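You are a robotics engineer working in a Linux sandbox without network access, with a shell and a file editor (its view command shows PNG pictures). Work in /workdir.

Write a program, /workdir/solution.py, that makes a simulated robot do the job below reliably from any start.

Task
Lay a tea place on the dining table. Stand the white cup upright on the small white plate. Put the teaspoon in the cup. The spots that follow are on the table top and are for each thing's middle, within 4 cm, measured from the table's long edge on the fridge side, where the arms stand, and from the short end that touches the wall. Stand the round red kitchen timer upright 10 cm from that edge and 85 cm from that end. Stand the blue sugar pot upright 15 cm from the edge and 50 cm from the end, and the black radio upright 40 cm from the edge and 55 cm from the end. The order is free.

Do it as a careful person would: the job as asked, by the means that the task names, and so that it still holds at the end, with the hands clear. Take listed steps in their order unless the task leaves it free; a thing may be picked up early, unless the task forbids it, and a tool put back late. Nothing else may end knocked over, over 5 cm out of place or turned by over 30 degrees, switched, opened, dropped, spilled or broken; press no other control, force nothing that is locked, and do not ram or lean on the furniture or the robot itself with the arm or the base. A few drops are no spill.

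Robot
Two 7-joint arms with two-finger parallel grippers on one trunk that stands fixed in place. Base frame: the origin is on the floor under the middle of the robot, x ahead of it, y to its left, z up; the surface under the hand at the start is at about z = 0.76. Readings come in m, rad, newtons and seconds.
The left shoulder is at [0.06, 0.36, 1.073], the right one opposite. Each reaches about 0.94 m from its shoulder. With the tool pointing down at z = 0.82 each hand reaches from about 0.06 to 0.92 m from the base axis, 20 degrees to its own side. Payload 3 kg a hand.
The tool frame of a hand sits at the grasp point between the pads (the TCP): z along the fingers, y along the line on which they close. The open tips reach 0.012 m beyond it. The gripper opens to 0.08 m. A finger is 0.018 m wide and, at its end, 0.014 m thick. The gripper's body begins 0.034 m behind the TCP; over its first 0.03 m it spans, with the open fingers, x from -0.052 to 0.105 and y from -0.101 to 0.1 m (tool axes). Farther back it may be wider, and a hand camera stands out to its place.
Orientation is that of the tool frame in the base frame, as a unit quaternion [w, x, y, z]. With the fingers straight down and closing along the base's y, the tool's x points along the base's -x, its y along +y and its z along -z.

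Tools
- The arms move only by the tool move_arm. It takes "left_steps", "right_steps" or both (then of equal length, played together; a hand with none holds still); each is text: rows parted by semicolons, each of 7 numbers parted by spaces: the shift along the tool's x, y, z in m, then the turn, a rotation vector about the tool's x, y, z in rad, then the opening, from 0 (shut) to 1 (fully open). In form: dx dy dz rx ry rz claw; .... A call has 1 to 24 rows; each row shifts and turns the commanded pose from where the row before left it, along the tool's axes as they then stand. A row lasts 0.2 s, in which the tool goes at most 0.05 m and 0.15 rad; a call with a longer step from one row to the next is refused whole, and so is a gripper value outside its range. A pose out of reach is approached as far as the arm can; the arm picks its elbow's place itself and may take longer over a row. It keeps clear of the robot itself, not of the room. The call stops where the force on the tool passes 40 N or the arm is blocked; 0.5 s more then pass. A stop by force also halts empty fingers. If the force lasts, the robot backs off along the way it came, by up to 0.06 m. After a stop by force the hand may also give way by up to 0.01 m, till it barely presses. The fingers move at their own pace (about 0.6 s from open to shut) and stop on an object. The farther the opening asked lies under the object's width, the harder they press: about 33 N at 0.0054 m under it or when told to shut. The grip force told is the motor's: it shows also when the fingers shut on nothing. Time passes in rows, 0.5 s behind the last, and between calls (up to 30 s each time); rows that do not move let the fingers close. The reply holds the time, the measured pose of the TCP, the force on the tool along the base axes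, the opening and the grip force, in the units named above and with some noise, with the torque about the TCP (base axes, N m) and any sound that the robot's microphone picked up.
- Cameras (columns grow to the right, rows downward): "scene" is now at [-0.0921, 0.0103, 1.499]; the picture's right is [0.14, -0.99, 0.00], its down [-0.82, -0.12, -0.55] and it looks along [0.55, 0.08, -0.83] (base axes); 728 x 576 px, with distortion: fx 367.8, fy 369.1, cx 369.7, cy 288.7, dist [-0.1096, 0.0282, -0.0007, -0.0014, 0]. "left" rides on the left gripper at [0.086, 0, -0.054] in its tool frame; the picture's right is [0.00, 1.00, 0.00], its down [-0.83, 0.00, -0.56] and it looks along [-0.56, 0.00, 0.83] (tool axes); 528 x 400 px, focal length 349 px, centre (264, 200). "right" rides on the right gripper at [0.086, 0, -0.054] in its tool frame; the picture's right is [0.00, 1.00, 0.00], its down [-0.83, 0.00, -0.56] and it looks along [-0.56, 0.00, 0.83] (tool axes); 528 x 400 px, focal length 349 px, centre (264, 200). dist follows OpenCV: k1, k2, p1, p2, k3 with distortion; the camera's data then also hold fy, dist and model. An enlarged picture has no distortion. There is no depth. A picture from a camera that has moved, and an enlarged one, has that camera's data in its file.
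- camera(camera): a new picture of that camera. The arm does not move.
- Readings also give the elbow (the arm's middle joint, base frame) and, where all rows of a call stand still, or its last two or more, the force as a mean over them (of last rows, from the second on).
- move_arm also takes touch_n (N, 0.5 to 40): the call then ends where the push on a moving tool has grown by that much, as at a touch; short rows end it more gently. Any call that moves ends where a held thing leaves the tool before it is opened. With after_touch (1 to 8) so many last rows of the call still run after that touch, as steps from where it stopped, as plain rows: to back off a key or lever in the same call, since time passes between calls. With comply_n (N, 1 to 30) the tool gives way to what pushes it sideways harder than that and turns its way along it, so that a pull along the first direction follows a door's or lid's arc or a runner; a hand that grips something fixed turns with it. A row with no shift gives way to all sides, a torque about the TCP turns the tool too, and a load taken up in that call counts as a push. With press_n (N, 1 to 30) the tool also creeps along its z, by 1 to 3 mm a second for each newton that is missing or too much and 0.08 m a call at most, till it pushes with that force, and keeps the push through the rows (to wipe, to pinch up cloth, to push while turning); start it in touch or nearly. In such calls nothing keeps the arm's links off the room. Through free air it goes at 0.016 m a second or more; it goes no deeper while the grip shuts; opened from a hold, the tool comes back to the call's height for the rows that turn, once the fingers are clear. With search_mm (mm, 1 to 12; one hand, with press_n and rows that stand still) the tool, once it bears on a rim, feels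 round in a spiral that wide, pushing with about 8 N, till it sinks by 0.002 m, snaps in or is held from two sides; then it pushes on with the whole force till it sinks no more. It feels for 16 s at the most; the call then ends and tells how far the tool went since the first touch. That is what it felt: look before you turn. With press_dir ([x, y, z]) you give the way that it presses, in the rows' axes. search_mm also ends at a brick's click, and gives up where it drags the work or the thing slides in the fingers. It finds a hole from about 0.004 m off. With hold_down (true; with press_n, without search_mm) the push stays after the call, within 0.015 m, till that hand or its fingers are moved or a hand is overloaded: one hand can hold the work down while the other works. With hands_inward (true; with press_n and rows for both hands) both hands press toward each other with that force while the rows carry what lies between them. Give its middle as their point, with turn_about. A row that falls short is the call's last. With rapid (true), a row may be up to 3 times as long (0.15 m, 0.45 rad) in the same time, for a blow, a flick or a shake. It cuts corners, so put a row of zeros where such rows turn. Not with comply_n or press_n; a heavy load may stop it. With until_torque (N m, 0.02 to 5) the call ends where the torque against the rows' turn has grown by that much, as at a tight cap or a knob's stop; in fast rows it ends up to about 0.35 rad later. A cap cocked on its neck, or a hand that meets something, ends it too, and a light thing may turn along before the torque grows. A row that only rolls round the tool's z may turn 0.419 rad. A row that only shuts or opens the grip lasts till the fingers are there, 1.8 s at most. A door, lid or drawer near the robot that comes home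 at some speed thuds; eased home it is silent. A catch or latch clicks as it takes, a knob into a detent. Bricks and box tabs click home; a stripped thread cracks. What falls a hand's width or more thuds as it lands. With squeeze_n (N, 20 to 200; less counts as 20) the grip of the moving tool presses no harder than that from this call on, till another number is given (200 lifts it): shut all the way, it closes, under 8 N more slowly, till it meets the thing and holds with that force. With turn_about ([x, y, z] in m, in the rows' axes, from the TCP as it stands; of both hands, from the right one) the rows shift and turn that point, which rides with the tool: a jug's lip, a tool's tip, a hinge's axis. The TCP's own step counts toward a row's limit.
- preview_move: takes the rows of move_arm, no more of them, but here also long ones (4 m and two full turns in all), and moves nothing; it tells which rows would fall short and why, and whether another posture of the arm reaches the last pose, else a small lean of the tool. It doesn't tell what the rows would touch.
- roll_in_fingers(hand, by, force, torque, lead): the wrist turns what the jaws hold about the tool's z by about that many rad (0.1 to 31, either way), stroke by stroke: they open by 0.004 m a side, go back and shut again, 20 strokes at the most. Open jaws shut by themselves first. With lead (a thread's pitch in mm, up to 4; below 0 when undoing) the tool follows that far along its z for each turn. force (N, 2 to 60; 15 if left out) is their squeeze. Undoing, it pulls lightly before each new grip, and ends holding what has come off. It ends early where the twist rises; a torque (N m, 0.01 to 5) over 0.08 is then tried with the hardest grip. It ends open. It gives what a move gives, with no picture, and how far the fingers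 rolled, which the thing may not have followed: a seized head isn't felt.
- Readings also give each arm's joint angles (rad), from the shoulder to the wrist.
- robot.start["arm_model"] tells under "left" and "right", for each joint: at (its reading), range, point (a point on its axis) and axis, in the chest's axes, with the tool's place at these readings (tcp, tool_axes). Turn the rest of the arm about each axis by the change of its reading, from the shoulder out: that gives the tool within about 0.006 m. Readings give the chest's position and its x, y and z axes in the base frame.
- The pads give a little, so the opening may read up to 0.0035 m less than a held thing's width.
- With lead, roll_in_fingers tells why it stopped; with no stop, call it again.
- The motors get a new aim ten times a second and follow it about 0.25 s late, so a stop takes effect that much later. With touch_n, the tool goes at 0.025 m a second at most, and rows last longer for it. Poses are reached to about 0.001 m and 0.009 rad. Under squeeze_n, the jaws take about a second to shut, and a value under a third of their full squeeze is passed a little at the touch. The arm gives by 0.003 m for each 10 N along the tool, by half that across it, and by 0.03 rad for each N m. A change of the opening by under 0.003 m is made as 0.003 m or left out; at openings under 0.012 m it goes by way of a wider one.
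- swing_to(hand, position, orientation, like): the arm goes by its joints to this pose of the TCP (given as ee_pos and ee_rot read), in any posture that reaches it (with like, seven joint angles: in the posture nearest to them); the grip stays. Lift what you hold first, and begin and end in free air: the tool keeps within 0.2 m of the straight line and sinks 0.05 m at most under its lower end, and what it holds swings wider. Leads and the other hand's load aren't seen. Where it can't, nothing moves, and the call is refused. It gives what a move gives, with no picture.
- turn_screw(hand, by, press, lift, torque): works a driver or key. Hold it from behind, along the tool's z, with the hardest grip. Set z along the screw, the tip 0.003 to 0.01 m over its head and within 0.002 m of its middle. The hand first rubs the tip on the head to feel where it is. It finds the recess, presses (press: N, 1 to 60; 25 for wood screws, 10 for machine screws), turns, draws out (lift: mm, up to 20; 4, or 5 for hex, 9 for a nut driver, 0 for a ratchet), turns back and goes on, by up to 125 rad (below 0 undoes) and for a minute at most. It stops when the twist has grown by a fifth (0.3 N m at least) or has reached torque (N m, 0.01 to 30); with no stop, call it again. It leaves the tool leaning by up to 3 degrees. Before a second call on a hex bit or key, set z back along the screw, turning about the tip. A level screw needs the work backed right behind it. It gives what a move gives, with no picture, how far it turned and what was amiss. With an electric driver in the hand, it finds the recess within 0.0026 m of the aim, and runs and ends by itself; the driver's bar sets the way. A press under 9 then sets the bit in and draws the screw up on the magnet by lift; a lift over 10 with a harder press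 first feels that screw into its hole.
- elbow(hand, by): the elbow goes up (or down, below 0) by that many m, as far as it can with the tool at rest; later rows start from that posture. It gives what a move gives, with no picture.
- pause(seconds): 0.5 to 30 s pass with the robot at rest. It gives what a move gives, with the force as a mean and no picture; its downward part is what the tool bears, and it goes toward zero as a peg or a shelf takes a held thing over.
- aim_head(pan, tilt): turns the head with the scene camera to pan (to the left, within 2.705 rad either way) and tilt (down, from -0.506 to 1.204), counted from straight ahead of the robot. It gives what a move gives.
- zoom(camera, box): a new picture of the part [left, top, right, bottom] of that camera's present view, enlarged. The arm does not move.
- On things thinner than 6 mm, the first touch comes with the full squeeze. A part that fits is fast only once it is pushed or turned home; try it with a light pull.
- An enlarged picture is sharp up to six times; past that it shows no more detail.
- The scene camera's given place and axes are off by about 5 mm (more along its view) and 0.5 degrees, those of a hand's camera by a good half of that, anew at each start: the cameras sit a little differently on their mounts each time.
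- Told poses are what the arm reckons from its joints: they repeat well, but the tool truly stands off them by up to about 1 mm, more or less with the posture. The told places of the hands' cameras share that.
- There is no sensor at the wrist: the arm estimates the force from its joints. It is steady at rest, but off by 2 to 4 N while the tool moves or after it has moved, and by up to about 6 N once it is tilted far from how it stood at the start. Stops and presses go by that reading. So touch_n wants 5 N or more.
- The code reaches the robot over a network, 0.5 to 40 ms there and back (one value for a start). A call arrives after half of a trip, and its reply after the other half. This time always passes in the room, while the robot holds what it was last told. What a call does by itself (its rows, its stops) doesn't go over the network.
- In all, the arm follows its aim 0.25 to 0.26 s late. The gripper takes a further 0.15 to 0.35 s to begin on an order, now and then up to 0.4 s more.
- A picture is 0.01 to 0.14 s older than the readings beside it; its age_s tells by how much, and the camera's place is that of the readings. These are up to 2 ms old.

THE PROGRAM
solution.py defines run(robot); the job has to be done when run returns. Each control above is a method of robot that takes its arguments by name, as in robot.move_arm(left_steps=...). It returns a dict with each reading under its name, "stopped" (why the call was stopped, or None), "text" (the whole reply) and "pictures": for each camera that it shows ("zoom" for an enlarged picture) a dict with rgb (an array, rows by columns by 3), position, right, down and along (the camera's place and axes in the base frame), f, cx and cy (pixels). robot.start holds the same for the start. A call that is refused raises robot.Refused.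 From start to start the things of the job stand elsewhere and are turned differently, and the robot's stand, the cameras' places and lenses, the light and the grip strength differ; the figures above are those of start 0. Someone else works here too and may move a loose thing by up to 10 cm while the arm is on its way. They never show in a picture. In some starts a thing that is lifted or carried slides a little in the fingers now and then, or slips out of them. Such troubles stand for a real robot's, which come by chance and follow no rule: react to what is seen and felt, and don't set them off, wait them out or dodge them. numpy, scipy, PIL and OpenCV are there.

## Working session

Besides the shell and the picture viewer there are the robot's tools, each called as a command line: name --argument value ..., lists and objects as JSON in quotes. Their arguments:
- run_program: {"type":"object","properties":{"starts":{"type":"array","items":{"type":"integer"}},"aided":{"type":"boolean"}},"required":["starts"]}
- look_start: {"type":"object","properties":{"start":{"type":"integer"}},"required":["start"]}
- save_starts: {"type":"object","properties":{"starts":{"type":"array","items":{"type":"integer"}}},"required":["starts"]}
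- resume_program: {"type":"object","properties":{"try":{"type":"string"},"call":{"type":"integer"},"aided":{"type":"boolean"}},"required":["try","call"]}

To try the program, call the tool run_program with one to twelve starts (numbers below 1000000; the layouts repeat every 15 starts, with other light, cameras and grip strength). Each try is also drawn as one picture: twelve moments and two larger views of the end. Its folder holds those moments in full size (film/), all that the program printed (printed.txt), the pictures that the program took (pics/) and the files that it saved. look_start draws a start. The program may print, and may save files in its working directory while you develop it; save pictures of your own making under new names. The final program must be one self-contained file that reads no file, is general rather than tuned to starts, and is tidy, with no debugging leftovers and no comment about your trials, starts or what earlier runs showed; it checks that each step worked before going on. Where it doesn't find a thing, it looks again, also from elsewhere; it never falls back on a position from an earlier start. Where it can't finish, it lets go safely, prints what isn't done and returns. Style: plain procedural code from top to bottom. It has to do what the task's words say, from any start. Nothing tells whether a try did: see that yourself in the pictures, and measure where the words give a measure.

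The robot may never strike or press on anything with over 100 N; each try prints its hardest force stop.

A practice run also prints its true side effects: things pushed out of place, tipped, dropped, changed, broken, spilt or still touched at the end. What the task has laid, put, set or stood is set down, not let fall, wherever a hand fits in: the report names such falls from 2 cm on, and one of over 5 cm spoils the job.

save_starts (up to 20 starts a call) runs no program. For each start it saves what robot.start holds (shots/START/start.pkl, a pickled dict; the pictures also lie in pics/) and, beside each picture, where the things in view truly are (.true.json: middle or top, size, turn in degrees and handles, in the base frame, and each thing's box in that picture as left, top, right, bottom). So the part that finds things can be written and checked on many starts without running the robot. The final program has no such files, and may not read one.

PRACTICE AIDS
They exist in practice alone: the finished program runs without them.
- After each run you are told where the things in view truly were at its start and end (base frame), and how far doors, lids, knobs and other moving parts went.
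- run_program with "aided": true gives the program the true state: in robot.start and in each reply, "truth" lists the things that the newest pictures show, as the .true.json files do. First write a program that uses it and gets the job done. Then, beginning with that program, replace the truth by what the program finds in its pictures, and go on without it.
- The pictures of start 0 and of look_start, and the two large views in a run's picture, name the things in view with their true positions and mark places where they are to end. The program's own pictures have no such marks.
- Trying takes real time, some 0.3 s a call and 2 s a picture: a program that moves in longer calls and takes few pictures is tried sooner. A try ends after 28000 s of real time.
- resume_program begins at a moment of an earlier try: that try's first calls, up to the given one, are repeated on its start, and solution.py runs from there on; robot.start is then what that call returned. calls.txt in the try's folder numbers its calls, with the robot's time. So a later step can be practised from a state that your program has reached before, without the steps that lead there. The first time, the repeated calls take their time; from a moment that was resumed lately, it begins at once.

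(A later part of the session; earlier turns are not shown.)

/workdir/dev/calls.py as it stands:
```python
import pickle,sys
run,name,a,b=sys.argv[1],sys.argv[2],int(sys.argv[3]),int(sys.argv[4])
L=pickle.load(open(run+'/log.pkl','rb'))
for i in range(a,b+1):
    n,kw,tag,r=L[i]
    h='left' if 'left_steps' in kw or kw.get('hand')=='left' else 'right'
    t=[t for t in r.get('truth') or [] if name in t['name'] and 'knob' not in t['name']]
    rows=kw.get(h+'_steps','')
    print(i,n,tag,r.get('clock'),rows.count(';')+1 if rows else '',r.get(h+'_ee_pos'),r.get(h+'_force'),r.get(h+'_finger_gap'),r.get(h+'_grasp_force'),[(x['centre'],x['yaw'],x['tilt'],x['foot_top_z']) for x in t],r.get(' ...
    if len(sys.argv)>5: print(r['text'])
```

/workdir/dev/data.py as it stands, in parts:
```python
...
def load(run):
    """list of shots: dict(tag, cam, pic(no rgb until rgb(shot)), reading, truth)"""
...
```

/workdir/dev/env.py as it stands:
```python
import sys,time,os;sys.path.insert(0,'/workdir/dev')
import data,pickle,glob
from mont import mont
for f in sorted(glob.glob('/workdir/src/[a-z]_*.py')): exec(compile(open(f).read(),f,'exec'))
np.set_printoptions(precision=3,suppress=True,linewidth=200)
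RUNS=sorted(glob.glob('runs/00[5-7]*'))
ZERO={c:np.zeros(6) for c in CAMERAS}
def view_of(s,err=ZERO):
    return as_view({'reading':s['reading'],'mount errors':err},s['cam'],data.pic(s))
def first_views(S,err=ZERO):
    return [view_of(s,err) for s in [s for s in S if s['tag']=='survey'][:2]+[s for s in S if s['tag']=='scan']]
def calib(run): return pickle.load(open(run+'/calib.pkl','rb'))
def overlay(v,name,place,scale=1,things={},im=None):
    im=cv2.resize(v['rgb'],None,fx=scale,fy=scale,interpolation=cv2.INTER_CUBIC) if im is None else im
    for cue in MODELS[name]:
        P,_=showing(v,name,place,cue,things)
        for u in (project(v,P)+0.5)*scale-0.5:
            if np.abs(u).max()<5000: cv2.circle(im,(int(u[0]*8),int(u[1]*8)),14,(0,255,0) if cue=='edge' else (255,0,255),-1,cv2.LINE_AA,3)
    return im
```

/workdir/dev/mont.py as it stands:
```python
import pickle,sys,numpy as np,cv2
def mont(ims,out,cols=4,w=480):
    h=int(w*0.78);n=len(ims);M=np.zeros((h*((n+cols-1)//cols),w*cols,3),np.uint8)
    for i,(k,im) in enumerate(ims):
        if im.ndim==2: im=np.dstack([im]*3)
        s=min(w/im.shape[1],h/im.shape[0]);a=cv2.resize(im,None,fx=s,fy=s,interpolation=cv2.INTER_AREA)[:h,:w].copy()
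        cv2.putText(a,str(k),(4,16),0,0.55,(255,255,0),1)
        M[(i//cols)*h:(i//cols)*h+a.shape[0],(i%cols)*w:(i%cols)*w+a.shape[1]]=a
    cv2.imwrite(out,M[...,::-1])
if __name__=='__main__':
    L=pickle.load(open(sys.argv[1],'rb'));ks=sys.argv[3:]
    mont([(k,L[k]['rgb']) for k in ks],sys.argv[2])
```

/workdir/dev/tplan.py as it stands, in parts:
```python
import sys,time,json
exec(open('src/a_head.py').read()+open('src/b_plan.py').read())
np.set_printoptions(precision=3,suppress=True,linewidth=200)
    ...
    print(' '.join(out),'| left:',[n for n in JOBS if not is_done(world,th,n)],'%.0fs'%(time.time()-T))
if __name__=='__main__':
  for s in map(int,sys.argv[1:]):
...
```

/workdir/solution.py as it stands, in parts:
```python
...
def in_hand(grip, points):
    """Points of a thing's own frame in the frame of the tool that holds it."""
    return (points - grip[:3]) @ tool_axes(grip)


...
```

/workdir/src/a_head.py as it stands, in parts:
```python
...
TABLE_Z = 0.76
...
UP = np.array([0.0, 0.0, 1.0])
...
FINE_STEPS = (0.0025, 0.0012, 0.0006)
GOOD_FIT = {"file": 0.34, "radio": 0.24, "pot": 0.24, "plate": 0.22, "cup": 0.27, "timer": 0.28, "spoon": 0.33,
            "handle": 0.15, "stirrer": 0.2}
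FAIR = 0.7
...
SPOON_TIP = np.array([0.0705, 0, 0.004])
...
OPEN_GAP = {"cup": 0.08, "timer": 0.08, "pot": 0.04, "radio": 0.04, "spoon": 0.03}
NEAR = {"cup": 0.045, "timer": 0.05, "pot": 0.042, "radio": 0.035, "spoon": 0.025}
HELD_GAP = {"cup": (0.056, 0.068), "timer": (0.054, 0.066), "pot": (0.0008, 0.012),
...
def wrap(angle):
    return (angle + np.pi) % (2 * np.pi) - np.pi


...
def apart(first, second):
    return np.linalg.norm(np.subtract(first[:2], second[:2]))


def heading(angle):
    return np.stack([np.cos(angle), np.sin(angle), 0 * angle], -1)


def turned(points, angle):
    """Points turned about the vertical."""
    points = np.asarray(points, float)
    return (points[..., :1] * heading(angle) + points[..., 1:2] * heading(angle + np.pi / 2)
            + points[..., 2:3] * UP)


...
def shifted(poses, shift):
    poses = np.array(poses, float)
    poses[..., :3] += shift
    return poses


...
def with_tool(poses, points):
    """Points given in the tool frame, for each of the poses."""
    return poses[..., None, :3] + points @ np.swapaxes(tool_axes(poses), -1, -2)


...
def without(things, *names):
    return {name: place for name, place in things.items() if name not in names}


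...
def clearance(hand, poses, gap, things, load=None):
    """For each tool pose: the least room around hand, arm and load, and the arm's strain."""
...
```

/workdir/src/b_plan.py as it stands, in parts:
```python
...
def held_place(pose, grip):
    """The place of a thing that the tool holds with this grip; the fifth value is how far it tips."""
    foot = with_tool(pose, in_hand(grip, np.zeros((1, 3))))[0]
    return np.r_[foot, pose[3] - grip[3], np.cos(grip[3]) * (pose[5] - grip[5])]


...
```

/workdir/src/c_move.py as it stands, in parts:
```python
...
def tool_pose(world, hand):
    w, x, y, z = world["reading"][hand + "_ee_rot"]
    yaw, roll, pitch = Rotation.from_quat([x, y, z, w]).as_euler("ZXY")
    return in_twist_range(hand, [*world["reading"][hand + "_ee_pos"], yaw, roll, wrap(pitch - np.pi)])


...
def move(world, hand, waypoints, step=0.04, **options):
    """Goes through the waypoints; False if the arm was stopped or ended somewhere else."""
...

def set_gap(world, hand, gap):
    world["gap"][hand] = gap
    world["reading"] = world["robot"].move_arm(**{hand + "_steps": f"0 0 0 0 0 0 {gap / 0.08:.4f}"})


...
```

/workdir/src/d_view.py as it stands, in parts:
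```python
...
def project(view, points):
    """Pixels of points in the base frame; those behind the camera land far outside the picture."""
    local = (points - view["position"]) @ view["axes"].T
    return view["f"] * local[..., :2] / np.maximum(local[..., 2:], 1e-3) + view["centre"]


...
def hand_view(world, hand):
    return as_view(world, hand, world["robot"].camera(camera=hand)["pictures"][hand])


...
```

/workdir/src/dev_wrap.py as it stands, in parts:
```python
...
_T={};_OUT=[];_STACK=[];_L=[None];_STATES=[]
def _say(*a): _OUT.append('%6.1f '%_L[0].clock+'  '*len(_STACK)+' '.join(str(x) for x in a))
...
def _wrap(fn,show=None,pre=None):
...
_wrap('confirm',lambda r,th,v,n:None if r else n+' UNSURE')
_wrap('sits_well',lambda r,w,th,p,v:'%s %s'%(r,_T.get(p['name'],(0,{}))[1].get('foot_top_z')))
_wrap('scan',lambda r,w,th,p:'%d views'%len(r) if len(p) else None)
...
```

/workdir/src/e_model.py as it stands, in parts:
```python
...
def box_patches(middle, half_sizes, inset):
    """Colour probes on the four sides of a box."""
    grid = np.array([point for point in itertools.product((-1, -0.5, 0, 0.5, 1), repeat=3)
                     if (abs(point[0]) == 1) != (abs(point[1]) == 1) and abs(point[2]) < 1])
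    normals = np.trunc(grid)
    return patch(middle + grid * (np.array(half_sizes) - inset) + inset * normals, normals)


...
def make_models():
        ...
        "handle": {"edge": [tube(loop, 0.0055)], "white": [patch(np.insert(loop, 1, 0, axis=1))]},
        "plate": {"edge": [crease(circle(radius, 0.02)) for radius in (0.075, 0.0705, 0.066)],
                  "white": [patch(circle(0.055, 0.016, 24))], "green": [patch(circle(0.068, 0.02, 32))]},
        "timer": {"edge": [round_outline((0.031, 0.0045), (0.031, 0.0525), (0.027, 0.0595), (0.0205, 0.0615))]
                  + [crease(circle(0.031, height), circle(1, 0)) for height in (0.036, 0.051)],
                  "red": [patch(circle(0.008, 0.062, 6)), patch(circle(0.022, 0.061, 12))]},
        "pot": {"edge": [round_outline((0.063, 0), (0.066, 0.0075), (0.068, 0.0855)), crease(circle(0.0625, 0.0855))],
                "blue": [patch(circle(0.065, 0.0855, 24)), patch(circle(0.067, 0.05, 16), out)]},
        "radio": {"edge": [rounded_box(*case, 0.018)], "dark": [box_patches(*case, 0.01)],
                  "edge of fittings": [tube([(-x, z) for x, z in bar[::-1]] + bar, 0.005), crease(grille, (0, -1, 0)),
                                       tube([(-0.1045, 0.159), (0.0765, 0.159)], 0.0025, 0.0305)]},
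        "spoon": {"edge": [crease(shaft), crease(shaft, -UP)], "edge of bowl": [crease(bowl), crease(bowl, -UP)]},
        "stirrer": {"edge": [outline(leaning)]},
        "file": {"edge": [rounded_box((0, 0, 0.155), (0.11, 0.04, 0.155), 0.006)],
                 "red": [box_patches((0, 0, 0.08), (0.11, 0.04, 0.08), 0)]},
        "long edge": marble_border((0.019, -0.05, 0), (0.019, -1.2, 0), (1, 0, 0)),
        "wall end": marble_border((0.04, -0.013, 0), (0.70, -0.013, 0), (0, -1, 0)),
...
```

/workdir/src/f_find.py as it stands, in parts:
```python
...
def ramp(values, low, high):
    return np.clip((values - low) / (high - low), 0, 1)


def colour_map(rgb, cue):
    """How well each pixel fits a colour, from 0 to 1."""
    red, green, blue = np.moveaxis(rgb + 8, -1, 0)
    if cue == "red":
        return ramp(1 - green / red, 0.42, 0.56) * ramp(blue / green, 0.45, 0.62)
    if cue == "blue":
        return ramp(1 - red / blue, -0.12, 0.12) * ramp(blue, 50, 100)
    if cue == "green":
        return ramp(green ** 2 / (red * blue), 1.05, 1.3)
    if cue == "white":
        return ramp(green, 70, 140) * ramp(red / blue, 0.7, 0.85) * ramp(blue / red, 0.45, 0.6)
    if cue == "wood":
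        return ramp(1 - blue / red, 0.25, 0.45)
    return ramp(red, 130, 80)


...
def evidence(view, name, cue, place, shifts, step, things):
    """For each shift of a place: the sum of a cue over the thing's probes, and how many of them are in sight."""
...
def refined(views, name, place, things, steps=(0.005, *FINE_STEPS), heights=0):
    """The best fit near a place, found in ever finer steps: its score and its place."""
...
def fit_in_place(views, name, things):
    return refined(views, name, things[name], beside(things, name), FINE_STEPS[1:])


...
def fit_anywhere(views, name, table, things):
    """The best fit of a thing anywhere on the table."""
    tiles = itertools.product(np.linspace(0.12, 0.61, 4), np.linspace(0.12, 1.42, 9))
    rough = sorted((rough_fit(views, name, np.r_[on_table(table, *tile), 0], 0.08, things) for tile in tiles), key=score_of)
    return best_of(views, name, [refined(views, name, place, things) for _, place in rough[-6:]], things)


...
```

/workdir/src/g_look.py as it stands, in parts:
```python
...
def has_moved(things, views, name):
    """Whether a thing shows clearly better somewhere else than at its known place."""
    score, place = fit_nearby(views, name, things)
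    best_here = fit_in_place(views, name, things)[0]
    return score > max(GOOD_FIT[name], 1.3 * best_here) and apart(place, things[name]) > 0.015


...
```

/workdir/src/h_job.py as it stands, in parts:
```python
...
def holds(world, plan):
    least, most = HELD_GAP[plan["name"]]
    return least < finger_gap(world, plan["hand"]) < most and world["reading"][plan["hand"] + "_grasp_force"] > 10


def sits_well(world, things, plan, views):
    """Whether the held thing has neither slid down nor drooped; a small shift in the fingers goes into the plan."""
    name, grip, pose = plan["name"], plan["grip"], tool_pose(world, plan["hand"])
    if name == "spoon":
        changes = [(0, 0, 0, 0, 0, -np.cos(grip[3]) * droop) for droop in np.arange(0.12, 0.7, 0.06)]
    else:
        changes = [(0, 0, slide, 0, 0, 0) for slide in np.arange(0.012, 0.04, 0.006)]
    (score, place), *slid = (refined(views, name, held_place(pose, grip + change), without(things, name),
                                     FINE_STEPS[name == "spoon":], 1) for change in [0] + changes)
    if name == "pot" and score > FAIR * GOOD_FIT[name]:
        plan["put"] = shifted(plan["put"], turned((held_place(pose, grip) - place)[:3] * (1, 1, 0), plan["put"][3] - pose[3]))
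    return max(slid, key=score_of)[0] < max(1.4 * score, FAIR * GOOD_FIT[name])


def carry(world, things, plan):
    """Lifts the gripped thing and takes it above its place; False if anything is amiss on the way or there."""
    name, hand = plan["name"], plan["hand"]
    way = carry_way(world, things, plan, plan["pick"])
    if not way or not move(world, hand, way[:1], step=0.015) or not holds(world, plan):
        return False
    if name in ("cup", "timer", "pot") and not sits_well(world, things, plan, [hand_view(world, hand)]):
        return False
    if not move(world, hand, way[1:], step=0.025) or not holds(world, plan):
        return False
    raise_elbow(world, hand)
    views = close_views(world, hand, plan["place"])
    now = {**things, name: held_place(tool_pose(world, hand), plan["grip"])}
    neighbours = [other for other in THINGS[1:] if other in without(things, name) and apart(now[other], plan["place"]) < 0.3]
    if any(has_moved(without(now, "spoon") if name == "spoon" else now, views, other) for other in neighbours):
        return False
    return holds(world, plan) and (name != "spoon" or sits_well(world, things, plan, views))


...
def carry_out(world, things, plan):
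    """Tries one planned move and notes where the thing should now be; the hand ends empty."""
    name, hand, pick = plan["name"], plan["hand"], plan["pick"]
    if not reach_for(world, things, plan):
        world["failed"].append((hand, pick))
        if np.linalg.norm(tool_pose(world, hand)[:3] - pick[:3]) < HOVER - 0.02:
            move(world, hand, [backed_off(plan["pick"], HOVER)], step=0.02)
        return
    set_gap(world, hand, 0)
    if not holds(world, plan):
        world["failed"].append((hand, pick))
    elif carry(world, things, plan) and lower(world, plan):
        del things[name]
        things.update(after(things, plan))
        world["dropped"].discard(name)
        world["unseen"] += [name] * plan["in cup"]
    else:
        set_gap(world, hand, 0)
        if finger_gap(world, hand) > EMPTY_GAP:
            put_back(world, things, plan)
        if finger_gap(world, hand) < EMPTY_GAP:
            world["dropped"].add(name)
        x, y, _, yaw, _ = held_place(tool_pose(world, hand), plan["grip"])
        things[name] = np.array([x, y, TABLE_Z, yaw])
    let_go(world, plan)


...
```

```bash
cd /workdir; cat > dev/newdata.py <<'EOF'
exec(open('/workdir/dev/env.py').read())
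def shots(run):
    S=data.load(run); return {s['call']:s for s in S}
def states(run): return pickle.load(open(run+'/states.pkl','rb'))
def errs(run): return states(run)[0][1]['mount errors']
EOF
cat > /tmp/v.py <<'EOF'
exec(open('/workdir/dev/newdata.py').read())
run='runs/008_start31';S=shots(run);E=errs(run)
ims=[]
for c in (9,52,53):
    s=S[c];v=view_of(s,E);p=s['truth']['radio'][0]
    print(c,s['cam'],[ (cue,np.round(evidence(v,'radio',cue,p,np.zeros((1,3)),0.001,{}).ravel(),1)) for cue in MODELS['radio']])
    ims.append(cv2.resize(v['rgb'],(660,500)))
cv2.imwrite('/tmp/a.png',np.hstack(ims)[...,::-1])
EOF
python /tmp/v.py
```

```text
Traceback (most recent call last):
  File "/tmp/v.py", line 5, in <module>
    s=S[c];v=view_of(s,E);p=s['truth']['radio'][0]
      ~^^^
KeyError: 9
```

View /tmp/a.png

```text
The path /tmp/a.png does not exist. Please provide a valid path.
```

```bash
cd /workdir; python - <<'EOF'
exec(open('/workdir/dev/newdata.py').read())
S=shots('runs/008_start31');print([(c,s['cam']) for c,s in S.items()][:24])
EOF
sed -i 's/(9,52,53)/(8,52,53)/' /tmp/v.py; python /tmp/v.py
```

```text
[(6, 'scene'), (7, 'scene'), (8, 'scene'), (10, 'left'), (12, 'left'), (14, 'left'), (18, 'right'), (20, 'right'), (22, 'right'), (27, 'left'), (28, 'scene'), (30, 'left'), (32, 'left'), (33, 'scene'), (34, 'scene'), (37, 'left'), (40, 'left'), (41, 'scene'), (48, 'scene'), (49, 'scene'), (52, 'right'), (53, 'scene'), (55, 'right'), (57, 'right')]
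8 scene [('edge', array([ 47.9, 120. ], dtype=float32)), ('dark', array([5., 9.], dtype=float32)), ('edge of fittings', array([ 55.5, 120. ], dtype=float32))]
52 right [('edge', array([29.5, 83. ], dtype=float32)), ('dark', array([1.2, 9. ], dtype=float32)), ('edge of fittings', array([ 33.7, 112. ], dtype=float32))]
53 scene [('edge', array([ 41.8, 120. ], dtype=float32)), ('dark', array([2.9, 9. ], dtype=float32)), ('edge of fittings', array([ 30.3, 118. ], dtype=float32))]
```

View /tmp/a.png

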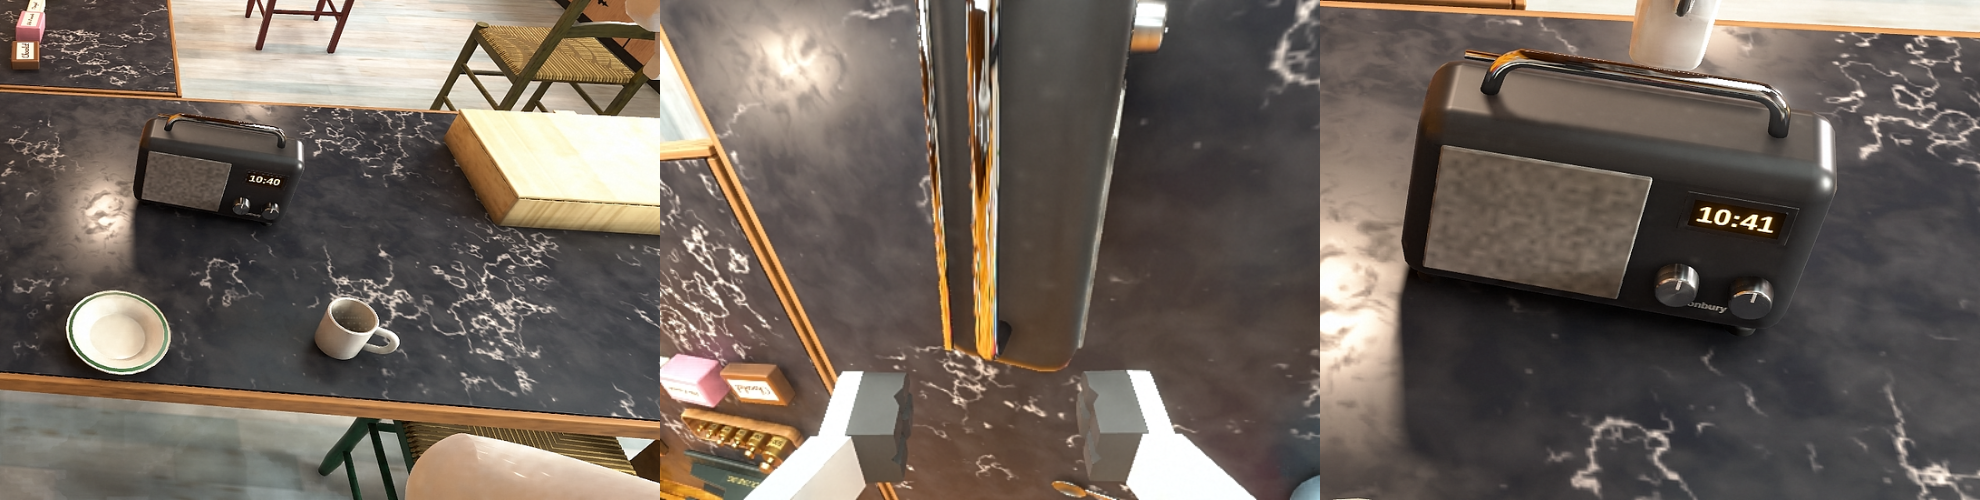

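```bash
cd /workdir; cat dev/tglob.py; cat dev/slide.py; cat dev/tcal.py | head -20
```

```text
from env import *
mode=sys.argv[1];names=sys.argv[3:]
for run in RUNS[int(sys.argv[2])::2]:
    S=data.load(run);e=calib(run);V=first_views(S,e)[:None if mode=='all' else 2]
    T=S[8]['truth'];o=[];t=time.time();order=['file','radio','plate','pot','cup','timer','spoon']
    for n in names:
        th={m:T[m][0] for m in order[:order.index(n)]};p=T[n][0];got=[]
        old=best_of
        def best_of(views,name,fits,things): got[:]=fits;return old(views,name,fits,things)
        sc,q=fit_anywhere(V,n,T['table'][0],th);best_of=old
        o.append('%s %.2f(%.0f,%d)/%.2f'%(n,sc,apart(p,q)*1000,np.degrees(wrap(q[3]-p[3]))*(n in('cup','radio','spoon')),max([s for s,x in got if apart(x,p)>0.04]+[0])))
    print('%-12s'%run[5:],'  '.join(o),'%.0fs'%(time.time()-t),flush=True)
from env import *
# true in-hand change of each held thing (tool frame, mm) against the moment before the grip
for run in (sys.argv[1:] or RUNS):
    S=data.load(run);o=[];ref=None
    for s in S:
        tag=s['tag'].split()
        if s['cam']=='scene' or tag[0] not in('at','lifted','over','down','lost'): continue
        n=tag[1];pose=tool_pose(s,s['cam']);t=s['truth'][n][1]
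        if n not in s['fresh']: o.append('?');continue
        loc=(np.array(t['centre'])-pose[:3])@tool_axes(pose)
        if tag[0]=='at': ref=loc;o.append('| '+n);continue
        d=np.round((loc-ref)*1000).astype(int)
        if np.abs(d).max()>4 or tag[0]=='lost' or(t['tilt']>3 and n!='spoon'): o.append('%s%s t%d'%(tag[0],d,t['tilt']))
    print(run[5:],' '.join(o))
from env import *
for run in RUNS[int(sys.argv[1])::2]:
    S=data.load(run);t=time.time();e=mount_errors(first_views(S));pickle.dump(e,open(run+'/calib.pkl','wb'))
    r=np.sqrt(np.expm1(STAT[0]**2))*0.7
    print(run[5:],len(r),'in %d med %.2f'%((r<1.5).sum(),np.median(r[r<1.5])),*[np.round(e[c]*1000).astype(int) for c in CAMERAS],'%.1fs'%(time.time()-t))
```

```bash
cd /workdir; python - <<'EOF'
def sub(f,a,b):
    s=open(f).read(); assert s.count(a)==1,(f,a,s.count(a)); open(f,'w').write(s.replace(a,b))
sub('src/f_find.py','''    if cue == "wood":
''','''    if cue == "grey":
        return ramp(red, 190, 130) * ramp(blue / red, 0.5, 0.7)
    if cue == "wood":
''')
sub('src/e_model.py','"dark": [box_patches(*case, 0.01)]','"grey": [box_patches(*case, 0.01)]')
EOF
cat > dev/tglob2.py <<'EOF'
from newdata import *
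import newdata
ALL=RUNS+sorted(r for r in glob.glob('runs/*') if os.path.exists(r+'/states.pkl') and not os.path.exists(r+'/RESUMED'))
def first(run):
    S=data.load(run)
    if run in RUNS: return first_views(S,calib(run)),S[8]['truth']
    return [view_of(s,errs(run)) for s in S[1:9]],S[8]['truth']
if __name__=='__main__':
  names=sys.argv[2:]
  for run in ALL[int(sys.argv[1])::2]:
    V,T=first(run);o=[];t=time.time();order=['file','radio','plate','pot','cup','timer','spoon']
    for n in names:
        th={m:T[m][0] for m in order[:order.index(n)]};p=T[n][0];got=[]
        old=newdata.best_of
        def bo(views,name,fits,things): got[:]=fits;return old(views,name,fits,things)
        newdata.best_of=bo;sc,q=fit_anywhere(V,n,T['table'][0],th);newdata.best_of=old
        o.append('%s %.2f(%.0f,%d)/%.2f scene %.2f'%(n,sc,apart(p,q)*1000,np.degrees(wrap(q[3]-p[3]))*(n in('cup','radio','spoon')),max([s for s,x in got if apart(x,p)>0.04]+[0]),fit_in_place(V[:2],n,{**th,n:p})[0]))
    print('%-12s'%run[5:],'  '.join(o),'%.0fs'%(time.time()-t),flush=True)
EOF
export OMP_NUM_THREADS=1; (python dev/tglob2.py 0 radio > /tmp/g0 2>&1 & python dev/tglob2.py 1 radio > /tmp/g1 2>&1; wait); cat /tmp/g0 /tmp/g1
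```

```text
005_start1   radio 0.31(2,0)/0.18 scene 0.40 35s
005_start17  radio 0.32(1,-179)/0.19 scene 0.41 37s
006_start4   radio 0.49(2,0)/0.26 scene 0.49 35s
006_start6   radio 0.34(2,0)/0.14 scene 0.30 34s
006_start8   radio 0.32(1,0)/0.19 scene 0.29 35s
007_start21  radio 0.39(2,0)/0.19 scene 0.36 37s
007_start24  radio 0.25(1,0)/0.17 scene 0.29 39s
007_start26  radio 0.30(2,-179)/0.16 scene 0.25 38s
007_start28  radio 0.46(1,0)/0.17 scene 0.43 37s
008_start30  radio 0.43(1,0)/0.23 scene 0.47 36s
005_start15  radio 0.42(0,0)/0.23 scene 0.46 37s
006_start3   radio 0.31(1,0)/0.18 scene 0.27 36s
006_start5   radio 0.38(1,0)/0.18 scene 0.40 35s
006_start7   radio 0.37(1,0)/0.18 scene 0.37 34s
007_start18  radio 0.30(1,0)/0.21 scene 0.31 33s
007_start23  radio 0.33(2,0)/0.17 scene 0.32 37s
007_start25  radio 0.38(1,0)/0.21 scene 0.41 38s
007_start27  radio 0.36(1,0)/0.17 scene 0.34 36s
007_start29  radio 0.34(1,0)/0.21 scene 0.45 37s
008_start31  radio 0.29(2,0)/0.19 scene 0.40 35s
```

```bash
cd /workdir; cat > dev/tdroop.py <<'EOF'
from newdata import *
for run in RUNS:
    S=data.load(run);e=calib(run)
    at=[s for s in S if s['tag']=='at spoon'][-1];ov=[s for s in S if s['tag']=='over spoon'][-2:]
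    h=at['cam'];pose=tool_pose(at,h);p=at['truth']['spoon'][0]
    grip=np.r_[turned(pose[:3]-p[:3],-p[3]),wrap(pose[3]-p[3]),pose[4:]];grip[1]=0;grip[3]=np.pi*round(abs(grip[3])/np.pi)
    V=[view_of(s,e) for s in ov];pose=tool_pose(ov[0],h);th={n:v[0] for n,v in ov[0]['truth'].items() if n not in('spoon','table')}
    t=time.time()
    sc=[refined(V,'spoon',held_place(pose,grip+np.array((0,0,0,0,0,-np.cos(grip[3])*d))),th,FINE_STEPS[1:],1)[0] for d in np.arange(-5,8)*0.06]
    print('%-12s'%run[5:],' '.join('%2.0f'%(100*s) for s in sc),'tilt',ov[0]['truth']['spoon'][1]['tilt'],'%.1fs'%(time.time()-t))
EOF
OMP_NUM_THREADS=1 python dev/tdroop.py
```

```text
005_start1   17 16 15 13 22 27 18 13  5  5  4  4  6 tilt 67 0.4s
005_start15  12 13 13 16 23 26 25 18 12 13 13 15 11 tilt 67 0.4s
005_start17  17 14 16 18 24 25 20  9  8  1  5  3  6 tilt 67 0.4sTraceback (most recent call last):
  File "/workdir/dev/tdroop.py", line 7, in <module>
    V=[view_of(s,e) for s in ov];pose=tool_pose(ov[0],h);th={n:v[0] for n,v in ov[0]['truth'].items() if n not in('spoon','table')}
                                                ~~^^^
IndexError: list index out of range
```

```bash
cd /workdir; sed -i "s/^    h=at\['cam'\]/    if not ov: continue\n    h=at['cam']/; s/at=\[s for s in S if s\['tag'\]=='at spoon'\]\[-1\]/at=([s for s in S if s['tag']=='at spoon'] or [0])[-1]/" dev/tdroop.py; OMP_NUM_THREADS=1 python dev/tdroop.py; python - <<'EOF'
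exec(open('/workdir/dev/newdata.py').read())
ims=[]
for run in RUNS[9:15]:
    S=data.load(run);ov=[s for s in S if s['tag']=='over spoon'][-2:]
    ims.append(np.vstack([cv2.resize(data.rgb(s),(330,250)) for s in ov]))
cv2.imwrite('/tmp/a.png',np.hstack(ims)[...,::-1])
EOF
```

```text
005_start1   17 16 15 13 22 27 18 13  5  5  4  4  6 tilt 67 0.4s
005_start15  12 13 13 16 23 26 25 18 12 13 13 15 11 tilt 67 0.5s
005_start17  17 14 16 18 24 25 20  9  8  1  5  3  6 tilt 67 0.4s
006_start4   10 14 15 20 34 38 32 24 19 15 15 15 16 tilt 67 0.5s
006_start5   12 11 17 16 17 19 20 18 16 14 13 12 14 tilt 67 0.5s
006_start6   12 13 10 18 26 24 21 14  8  6  7  5  8 tilt 67 0.4s
006_start7   10 13 18 20 26 30 27 20 19 16 16 11  9 tilt 67 0.5s
006_start8    9  8 12 18 29 33 31 23 16 12 11 11 11 tilt 68 0.5s
007_start18  11 12 11 11 22 24 22 15 10  3  4  7  7 tilt 69 0.4s
007_start21   6  9 10 17 25 27 25 16 12 12  6  2  7 tilt 67 0.4s
007_start23  10  9 13 21 26 23 17 15 14 10 10 12 12 tilt 67 0.5s
007_start24  16 15 18 18 21 23 23 23 21 16 15 14 13 tilt 67 0.5s
007_start25  10 13 14 15 26 26 20 13  7  1  3  4  4 tilt 67 0.4s
007_start26  11 15 18 20 30 28 25 23 19 17 17 15 12 tilt 67 0.5s
007_start27  11 11 12 13 25 22 19 16  1  2  3  7  4 tilt 67 0.4s
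007_start28  15 15 17 21 33 33 27 26 23 19 15 13 13 tilt 67 0.5s
007_start29   9 11 15 17 22 21 21 18 15 11  6  9  2 tilt 67 0.5s
```

View /tmp/a.png

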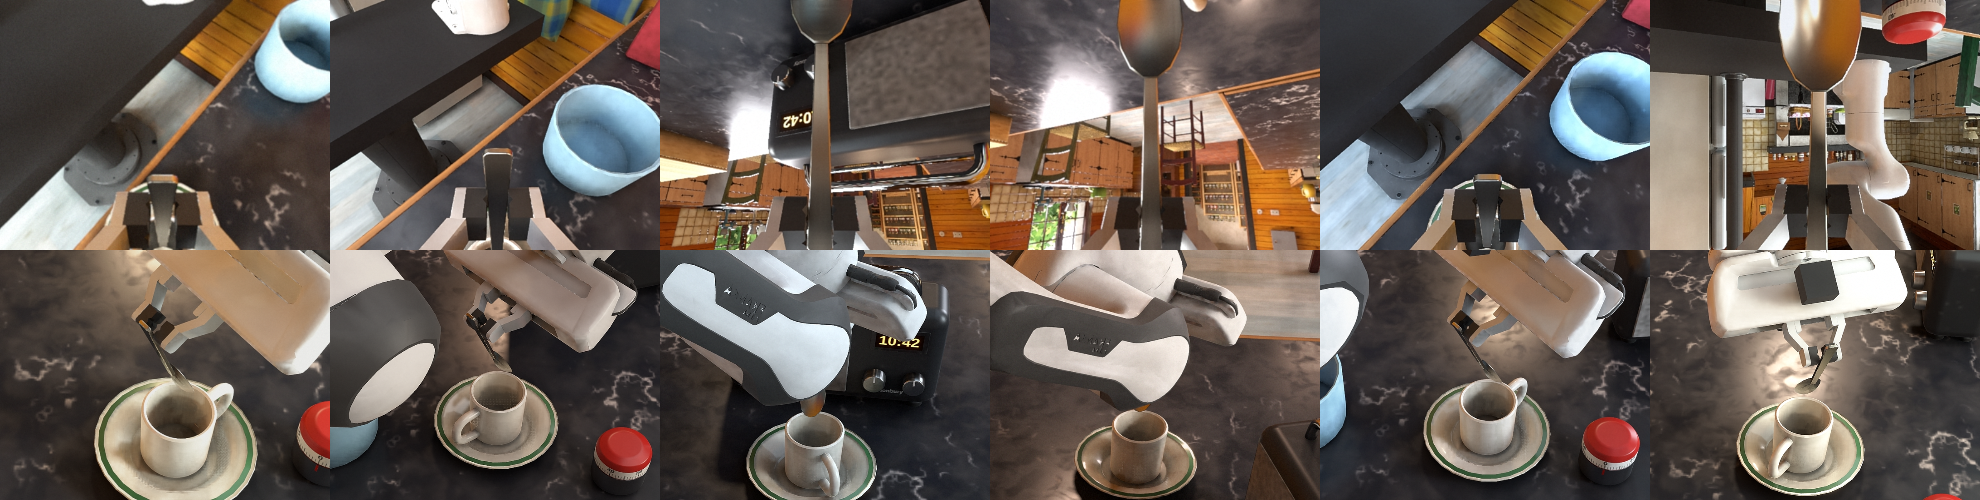

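```bash
cd /workdir; python - <<'EOF'
def sub(f,a,b):
    s=open(f).read(); assert s.count(a)==1,(f,a,s.count(a)); open(f,'w').write(s.replace(a,b))
s=open('src/h_job.py').read()
a=s.index('def sits_well');b=s.index('def carry(')
s=s[:a]+'''def held_fits(world, things, plan, views, changes, steps):
    """The fits of the held thing with each of these changes of its grip."""
    name, pose = plan["name"], tool_pose(world, plan["hand"])
    return [refined(views, name, held_place(pose, plan["grip"] + change), without(things, name), steps, 1)
            for change in changes]


def sits_well(world, things, plan):
    """Whether the lifted thing has not slid down; a pot's sideways shift in the fingers goes into the plan."""
    name, hand = plan["name"], plan["hand"]
    slides = [(0, 0, slide, 0, 0, 0) for slide in (0, 0.012, 0.018, 0.024, 0.030, 0.036)]
    (score, place), *slid = held_fits(world, things, plan, [hand_view(world, hand)], slides, FINE_STEPS)
    if name == "pot" and score > FAIR * GOOD_FIT[name]:
        pose = tool_pose(world, hand)
        offset = (held_place(pose, plan["grip"]) - place)[:3] * (1, 1, 0)
        plan["put"] = shifted(plan["put"], turned(offset, plan["put"][3] - pose[3]))
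    return max(slid, key=score_of)[0] < max(1.4 * score, FAIR * GOOD_FIT[name])


def aim_spoon(world, things, plan, views):
    """Makes up for the spoon's droop in the fingers; False if it droops too far or the hand would have no room."""
    droops = np.arange(-5, 11) * 0.06
    changes = np.outer(-np.cos(plan["grip"][3]) * droops, (0, 0, 0, 0, 0, 1))
    scores = [score for score, _ in held_fits(world, things, plan, views, changes, FINE_STEPS[1:])]
    best = np.argmax(scores * np.where(droops == 0, 1.25, 1))
    planned, real = (with_tool(plan["put"], in_hand(plan["grip"] + change, SPOON_TIP[None]))[0]
                     for change in (0, changes[best]))
    plan["put"] = shifted(plan["put"], planned - real)
    room, strain = clearance(plan["hand"], plan["put"], OPEN_GAP["spoon"], without(things, "spoon"))
    return abs(droops[best]) < 0.4 and room > 0.003 and np.isfinite(strain)


'''+s[b:]
open('src/h_job.py','w').write(s)
sub('src/h_job.py','not sits_well(world, things, plan, [hand_view(world, hand)])','not sits_well(world, things, plan)')
sub('src/h_job.py','''    if any(has_moved(without(now, "spoon") if name == "spoon" else now, views, other) for other in neighbours):
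        return False
    return holds(world, plan) and (name != "spoon" or sits_well(world, things, plan, views))
''','''    if any(has_moved(without(now, "spoon") if name == "spoon" else now, views, other) for other in neighbours):
        return False
    return not plan["in cup"] or aim_spoon(world, things, plan, views)
''')
sub('src/h_job.py','''    set_gap(world, hand, 0)
    if not holds(world, plan):''','''    set_gap(world, hand, 0, squeeze_n=SQUEEZE[name])
    if not holds(world, plan):''')
sub('src/c_move.py','''def set_gap(world, hand, gap):''','''def set_gap(world, hand, gap, **options):''')
sub('src/c_move.py','''{gap / 0.08:.4f}"})''','''{gap / 0.08:.4f}"}, **options)''')
sub('src/a_head.py','''NEAR = {''','''SQUEEZE = {"cup": 20, "timer": 20, "pot": 30, "radio": 20, "spoon": 30}
NEAR = {''')
sub('src/dev_wrap.py',"_wrap('sits_well',lambda r,w,th,p,v:","_wrap('aim_spoon',lambda r,w,th,p,v:'%s put %s %s'%(r,p['put'],_T.get('spoon',(0,{}))[1].get('tilt')))\n_wrap('sits_well',lambda r,w,th,p:")
EOF
cat > src/dev_cupdrop.py <<'EOF'

_drops=[(0.025,0),(0.045,1),(0.062,2),(0.08,3),(0.095,4),(0.055,5),(0.07,0)]
_lower=lower
def lower(world,plan):
    if plan['name']=='cup' and _drops and plan['place'][2]>TABLE_Z:
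        d,k=_drops.pop(0);h=plan['hand'];p=tool_pose(world,h);p[2]=plan['put'][2]+0.04
        move(world,h,[p,shifted(p,d*heading(np.array(k*1.05)))],step=0.02);set_gap(world,h,0.08);move(world,h,[shifted(tool_pose(world,h),0.03*UP)])
        t=_T['cup'];_say('DROP',d,t[0],t[1]['tilt'],t[1]['foot_top_z'],'off',apart(t[0],_T['plate'][0]),_T['plate'][0]);print(_OUT[-1])
        return False
    return _lower(world,plan)
JOBS=('cup',)
EOF
cat src/[a-h]_*.py src/dev_wrap.py src/dev_cupdrop.py > solution.py; python -c "import solution"
```

```text
(no output)
```

run_program --starts '[30]' --aided true

```text
start 30: the program ran to its end; ended at 228 s after 124 calls; force stops 0; side effects: mug tipped; tea cup was let fall 3 cm into its place; picture: runs/015_start30/film.png
truly, at the start (base frame, m): tea cup middle [0.451, -0.373, 0.795], turned 161.0 degrees; dessert plate middle [0.638, -0.139, 0.772], turned 91.0 degrees; teaspoon middle [0.56, 0.189, 0.764], turned 90.0 degrees; kitchen timer middle [0.661, 0.421, 0.777], turned 178.0 degrees; dining table top [0.715, -0.205, 0.76], turned 90.0 degrees; sugar pot middle [0.43, 0.25, 0.803], turned -169.0 degrees; radio middle [0.84, -0.289, 0.856], turned 121.0 degrees; recipe file middle [0.5, 0.52, 0.915], turned 98.0 degrees; radio tuning knob middle [0.833, -0.178, 0.816], turned to 0.0 degrees (shut 0.0, open 270.0); dial middle [0.661, 0.421, 0.808], turned to 0.0 degrees (shut 0.0, open 355.0)
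truly, at the end (base frame, m): tea cup middle [0.627, -0.118, 0.803], turned 164.0 degrees; dessert plate middle [0.639, -0.139, 0.772], turned 90.0 degrees; teaspoon middle [0.56, 0.189, 0.764], turned 90.0 degrees; kitchen timer middle [0.661, 0.421, 0.777], turned 178.0 degrees; dining table top [0.715, -0.205, 0.76], turned 90.0 degrees; sugar pot middle [0.43, 0.25, 0.803], turned -169.0 degrees; radio middle [0.84, -0.289, 0.856], turned 121.0 degrees; recipe file middle [0.5, 0.52, 0.915], turned 98.0 degrees
truly, parts that move: radio tuning knob turns from 0 (shut) to 270 (open) degrees: 0 at the start, 0 to 0 on the way, 0 at the end; dial turns from 0 (shut) to 355 (open) degrees: 0 at the start, 0 to 0 on the way, 0 at the end
  86.0 DROP 0.025 [ 0.653 -0.139  0.764  2.758] 0 [0.764, 0.834] off 0.014083384489711163 [ 0.639 -0.139  0.76   1.571]
 149.9 DROP 0.045 [ 0.646 -0.123  0.746  2.862] 44 [0.746, 0.86] off 0.017018593710607943 [ 0.639 -0.139  0.76   1.571]
Not done: cup
moves 2 scans 4 moved 0 back 0 cpu 118
```

```bash
cd /workdir; r=$(ls -d runs/*_start30 | tail -1); grep "cup\|plate\|DROP\|reach_for\|STOP\|lower\|carry" $r/out.txt | grep -v "fit_in_place" | cut -c1-150 | head -120
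```

```text
  35.7     fit_anywhere plate 0.44 [ 0.639 -0.139  0.76   0.   ] err 1 -0 mm 
  35.7     fit_anywhere cup 0.51 [ 0.47  -0.38   0.76   2.793] err 0 -1 mm -1 deg 
  35.7   search ['radio', 'plate', 'pot', 'cup', 'timer', 'spoon'] unseen [] (68s)
  35.7 choose PLAN cup right cost 0.38 pick [ 0.47  -0.38   0.808 -0.349  0.     0.   ] put [ 0.639 -0.139  0.813 -0.349  0.     0.   ] rise 0.045 
  68.4   fit_nearby #28 cup 0.48 [ 0.469 -0.38   0.76   2.793] d=1 err -1 -1 mm -1 deg 
  70.4     fit_nearby #30 cup 0.47 [ 0.468 -0.379  0.76   2.793] d=1 err -1 -0 mm -1 deg 
  73.0     fit_nearby #34 plate 0.41 [ 0.64  -0.139  0.76   0.   ] d=1 err 2 -0 mm 
  73.0     fit_nearby #34 cup 0.26 [ 0.468 -0.379  0.76   2.793] d=1 err -1 -0 mm -1 deg 
  73.0 reach_for True [0.4679, -0.3804, 0.8069] F[0.3, -1.8, -0.1] gap 0.08 grip 0.1 (3s)
  81.8     fit_nearby #40 plate 0.50 [ 0.639 -0.139  0.76   0.   ] d=0 err 1 -0 mm 
  81.8 carry True [0.6397, -0.14, 0.8524] F[0.2, -1.0, -1.7] gap 0.0634 grip 19.6 
  86.0 DROP 0.025 [ 0.653 -0.139  0.764  2.758] 0 [0.764, 0.834] off 0.014083384489711163 [ 0.639 -0.139  0.76   1.571]
  96.2     fit_nearby #49 plate 0.43 [ 0.64  -0.139  0.76   0.   ] d=1 err 1 -0 mm 
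  96.2     fit_nearby #49 cup 0.46 [ 0.652 -0.139  0.765 -3.493] d=12 err -1 -0 mm 2 deg 
  96.2   confirm cup UNSURE 
 127.9     fit_anywhere cup 0.42 [ 0.652 -0.139  0.765  2.793] err -1 0 mm 2 deg 
 127.9   search ['cup'] unseen [] 
 127.9 choose PLAN cup left cost 0.96 pick [ 0.652 -0.139  0.822 -0.611  0.    -0.3  ] put [ 0.64  -0.139  0.822 -0.611  0.    -0.3  ] rise 0.025 
 134.2   fit_nearby #69 cup 0.41 [ 0.652 -0.139  0.765  2.793] d=1 err -1 0 mm 2 deg 
 136.2     fit_nearby #71 cup 0.40 [ 0.651 -0.139  0.765  2.862] d=1 err -2 1 mm 6 deg 
 138.8     fit_nearby #75 plate 0.38 [ 0.64 -0.14  0.76  0.  ] d=1 err 1 -1 mm 
 138.8     fit_nearby #75 cup 0.24 [ 0.654 -0.142  0.765  4.817] d=3 err 1 -2 mm 118 deg 
 138.8 reach_for True [0.6519, -0.1388, 0.8224] F[-0.4, 0.4, 1.4] gap 0.08 grip 0.1 (3s)
 145.2     fit_nearby #81 plate 0.40 [ 0.64  -0.139  0.76   0.   ] d=1 err 1 -0 mm 
 145.2 carry True [0.6401, -0.1385, 0.8472] F[1.3, -0.7, -2.0] gap 0.0656 grip 20.2 
 149.9 DROP 0.045 [ 0.646 -0.123  0.746  2.862] 44 [0.746, 0.86] off 0.017018593710607943 [ 0.639 -0.139  0.76   1.571]
 160.0     fit_nearby #90 plate 0.33 [ 0.64 -0.14  0.76  0.  ] d=1 err 1 -1 mm 
 160.0     fit_nearby #90 cup 0.19 [ 0.641  0.011  0.76  -2.019] d=113 err -5 135 mm 80 deg TILT 44 
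 160.0   confirm cup UNSURE 
 193.1     fit_anywhere cup 0.18 [ 0.633 -0.146  0.765  2.513] err -13 -23 mm -20 deg TILT 44 
 228.1     fit_anywhere cup 0.15 [ 0.633 -0.147  0.765  0.   ] err -13 -24 mm -164 deg TILT 44 (4s)
 228.1   search ['cup'] unseen ['cup'] (6s)
 228.1 survey open ('cup',) (8s)
```

```bash
cd /workdir; python - <<'EOF'
exec(open('/workdir/dev/newdata.py').read())
S=shots('runs/015_start30');print([(c,s['cam']) for c,s in S.items() if c>80])
E=errs('runs/015_start30');ims=[]
for c,s in S.items():
    if 88<c<108:
        v=view_of(s,E);u=project(v,np.array([0.64,-0.13,0.8])).astype(int)
        if 40<u[0]<v['rgb'].shape[1]-40 and 40<u[1]<v['rgb'].shape[0]-40:
            ims.append(cv2.resize(cv2.getRectSubPix(v['rgb'],(160,160),(float(u[0]),float(u[1]))),(400,400),interpolation=cv2.INTER_CUBIC))
cv2.imwrite('/tmp/a.png',np.hstack(ims[:5])[...,::-1])
EOF
python dev/calls.py runs/015_start30 cup 81 88
```

```text
[(81, 'scene'), (89, 'scene'), (90, 'scene'), (92, 'left'), (94, 'left'), (96, 'left'), (100, 'right'), (102, 'right'), (104, 'right'), (108, 'left'), (110, 'left'), (112, 'left'), (114, 'left'), (117, 'right'), (119, 'right'), (121, 'right'), (123, 'right')]
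81 zoom carry None  None None None None [([0.622, -0.132, 0.825], 159.0, 1, [0.789, 0.86])]  
82 move_arm  147.8 5 [0.6623, -0.1, 0.8623] [0.6, -2.3, -2.1] 0.0656 19.7 [([0.644, -0.093, 0.839], 159.0, 1, [0.804, 0.875])]  
83 move_arm  149.0 1 [0.6624, -0.1001, 0.8624] [0.9, -0.8, 0.4] 0.0795 0.1 [([0.627, -0.118, 0.803], 164.0, 44, [0.746, 0.86])]  
84 move_arm  149.9 1 [0.6619, -0.1, 0.8924] [-0.3, -1.9, -0.9] 0.0795 0.0 [([0.627, -0.118, 0.803], 164.0, 44, [0.746, 0.86])]  
85 move_arm  153.8 1 [0.6627, -0.0999, 0.8922] [0.1, -2.1, -0.3] 0.0 31.1 [([0.627, -0.118, 0.803], 164.0, 44, [0.746, 0.86])]  
86 move_arm let_go 155.3 5 [0.6436, -0.0861, 0.9679] [0.5, -0.4, -1.1] 0.0 31.0 [([0.627, -0.118, 0.803], 164.0, 44, [0.746, 0.86])]  
87 move_arm park/travel 157.1 6 [0.5757, -0.0353, 1.1611] [1.2, -1.7, 0.6] 0.0 30.6 [([0.627, -0.118, 0.803], 164.0, 44, [0.746, 0.86])]  
88 swing_to park 160.0  [0.4205, 0.3795, 1.2601] [-0.1, -2.3, 1.4] 0.0 30.4 [([0.627, -0.118, 0.803], 164.0, 44, [0.746, 0.86])]  
```

View /tmp/a.png

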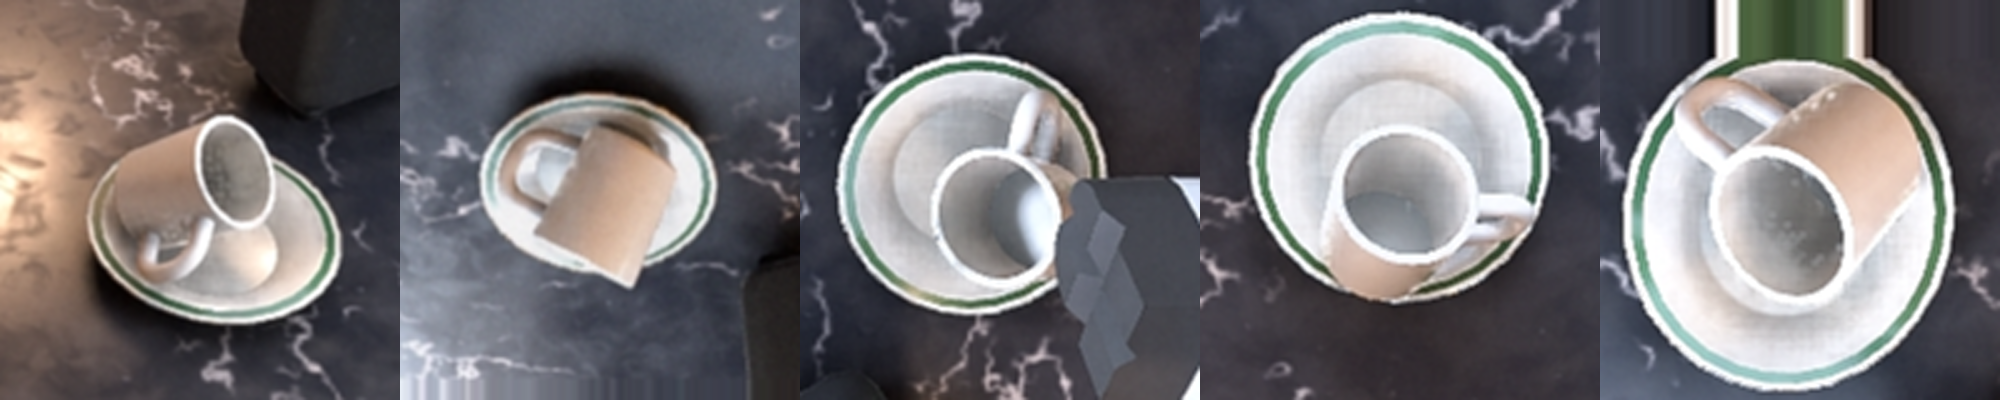

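```bash
cd /workdir; touch runs/015_start30/RESUMED; cat src/[a-h]_*.py src/dev_wrap.py > solution.py; python -c "import solution"
```

```text
(no output)
```

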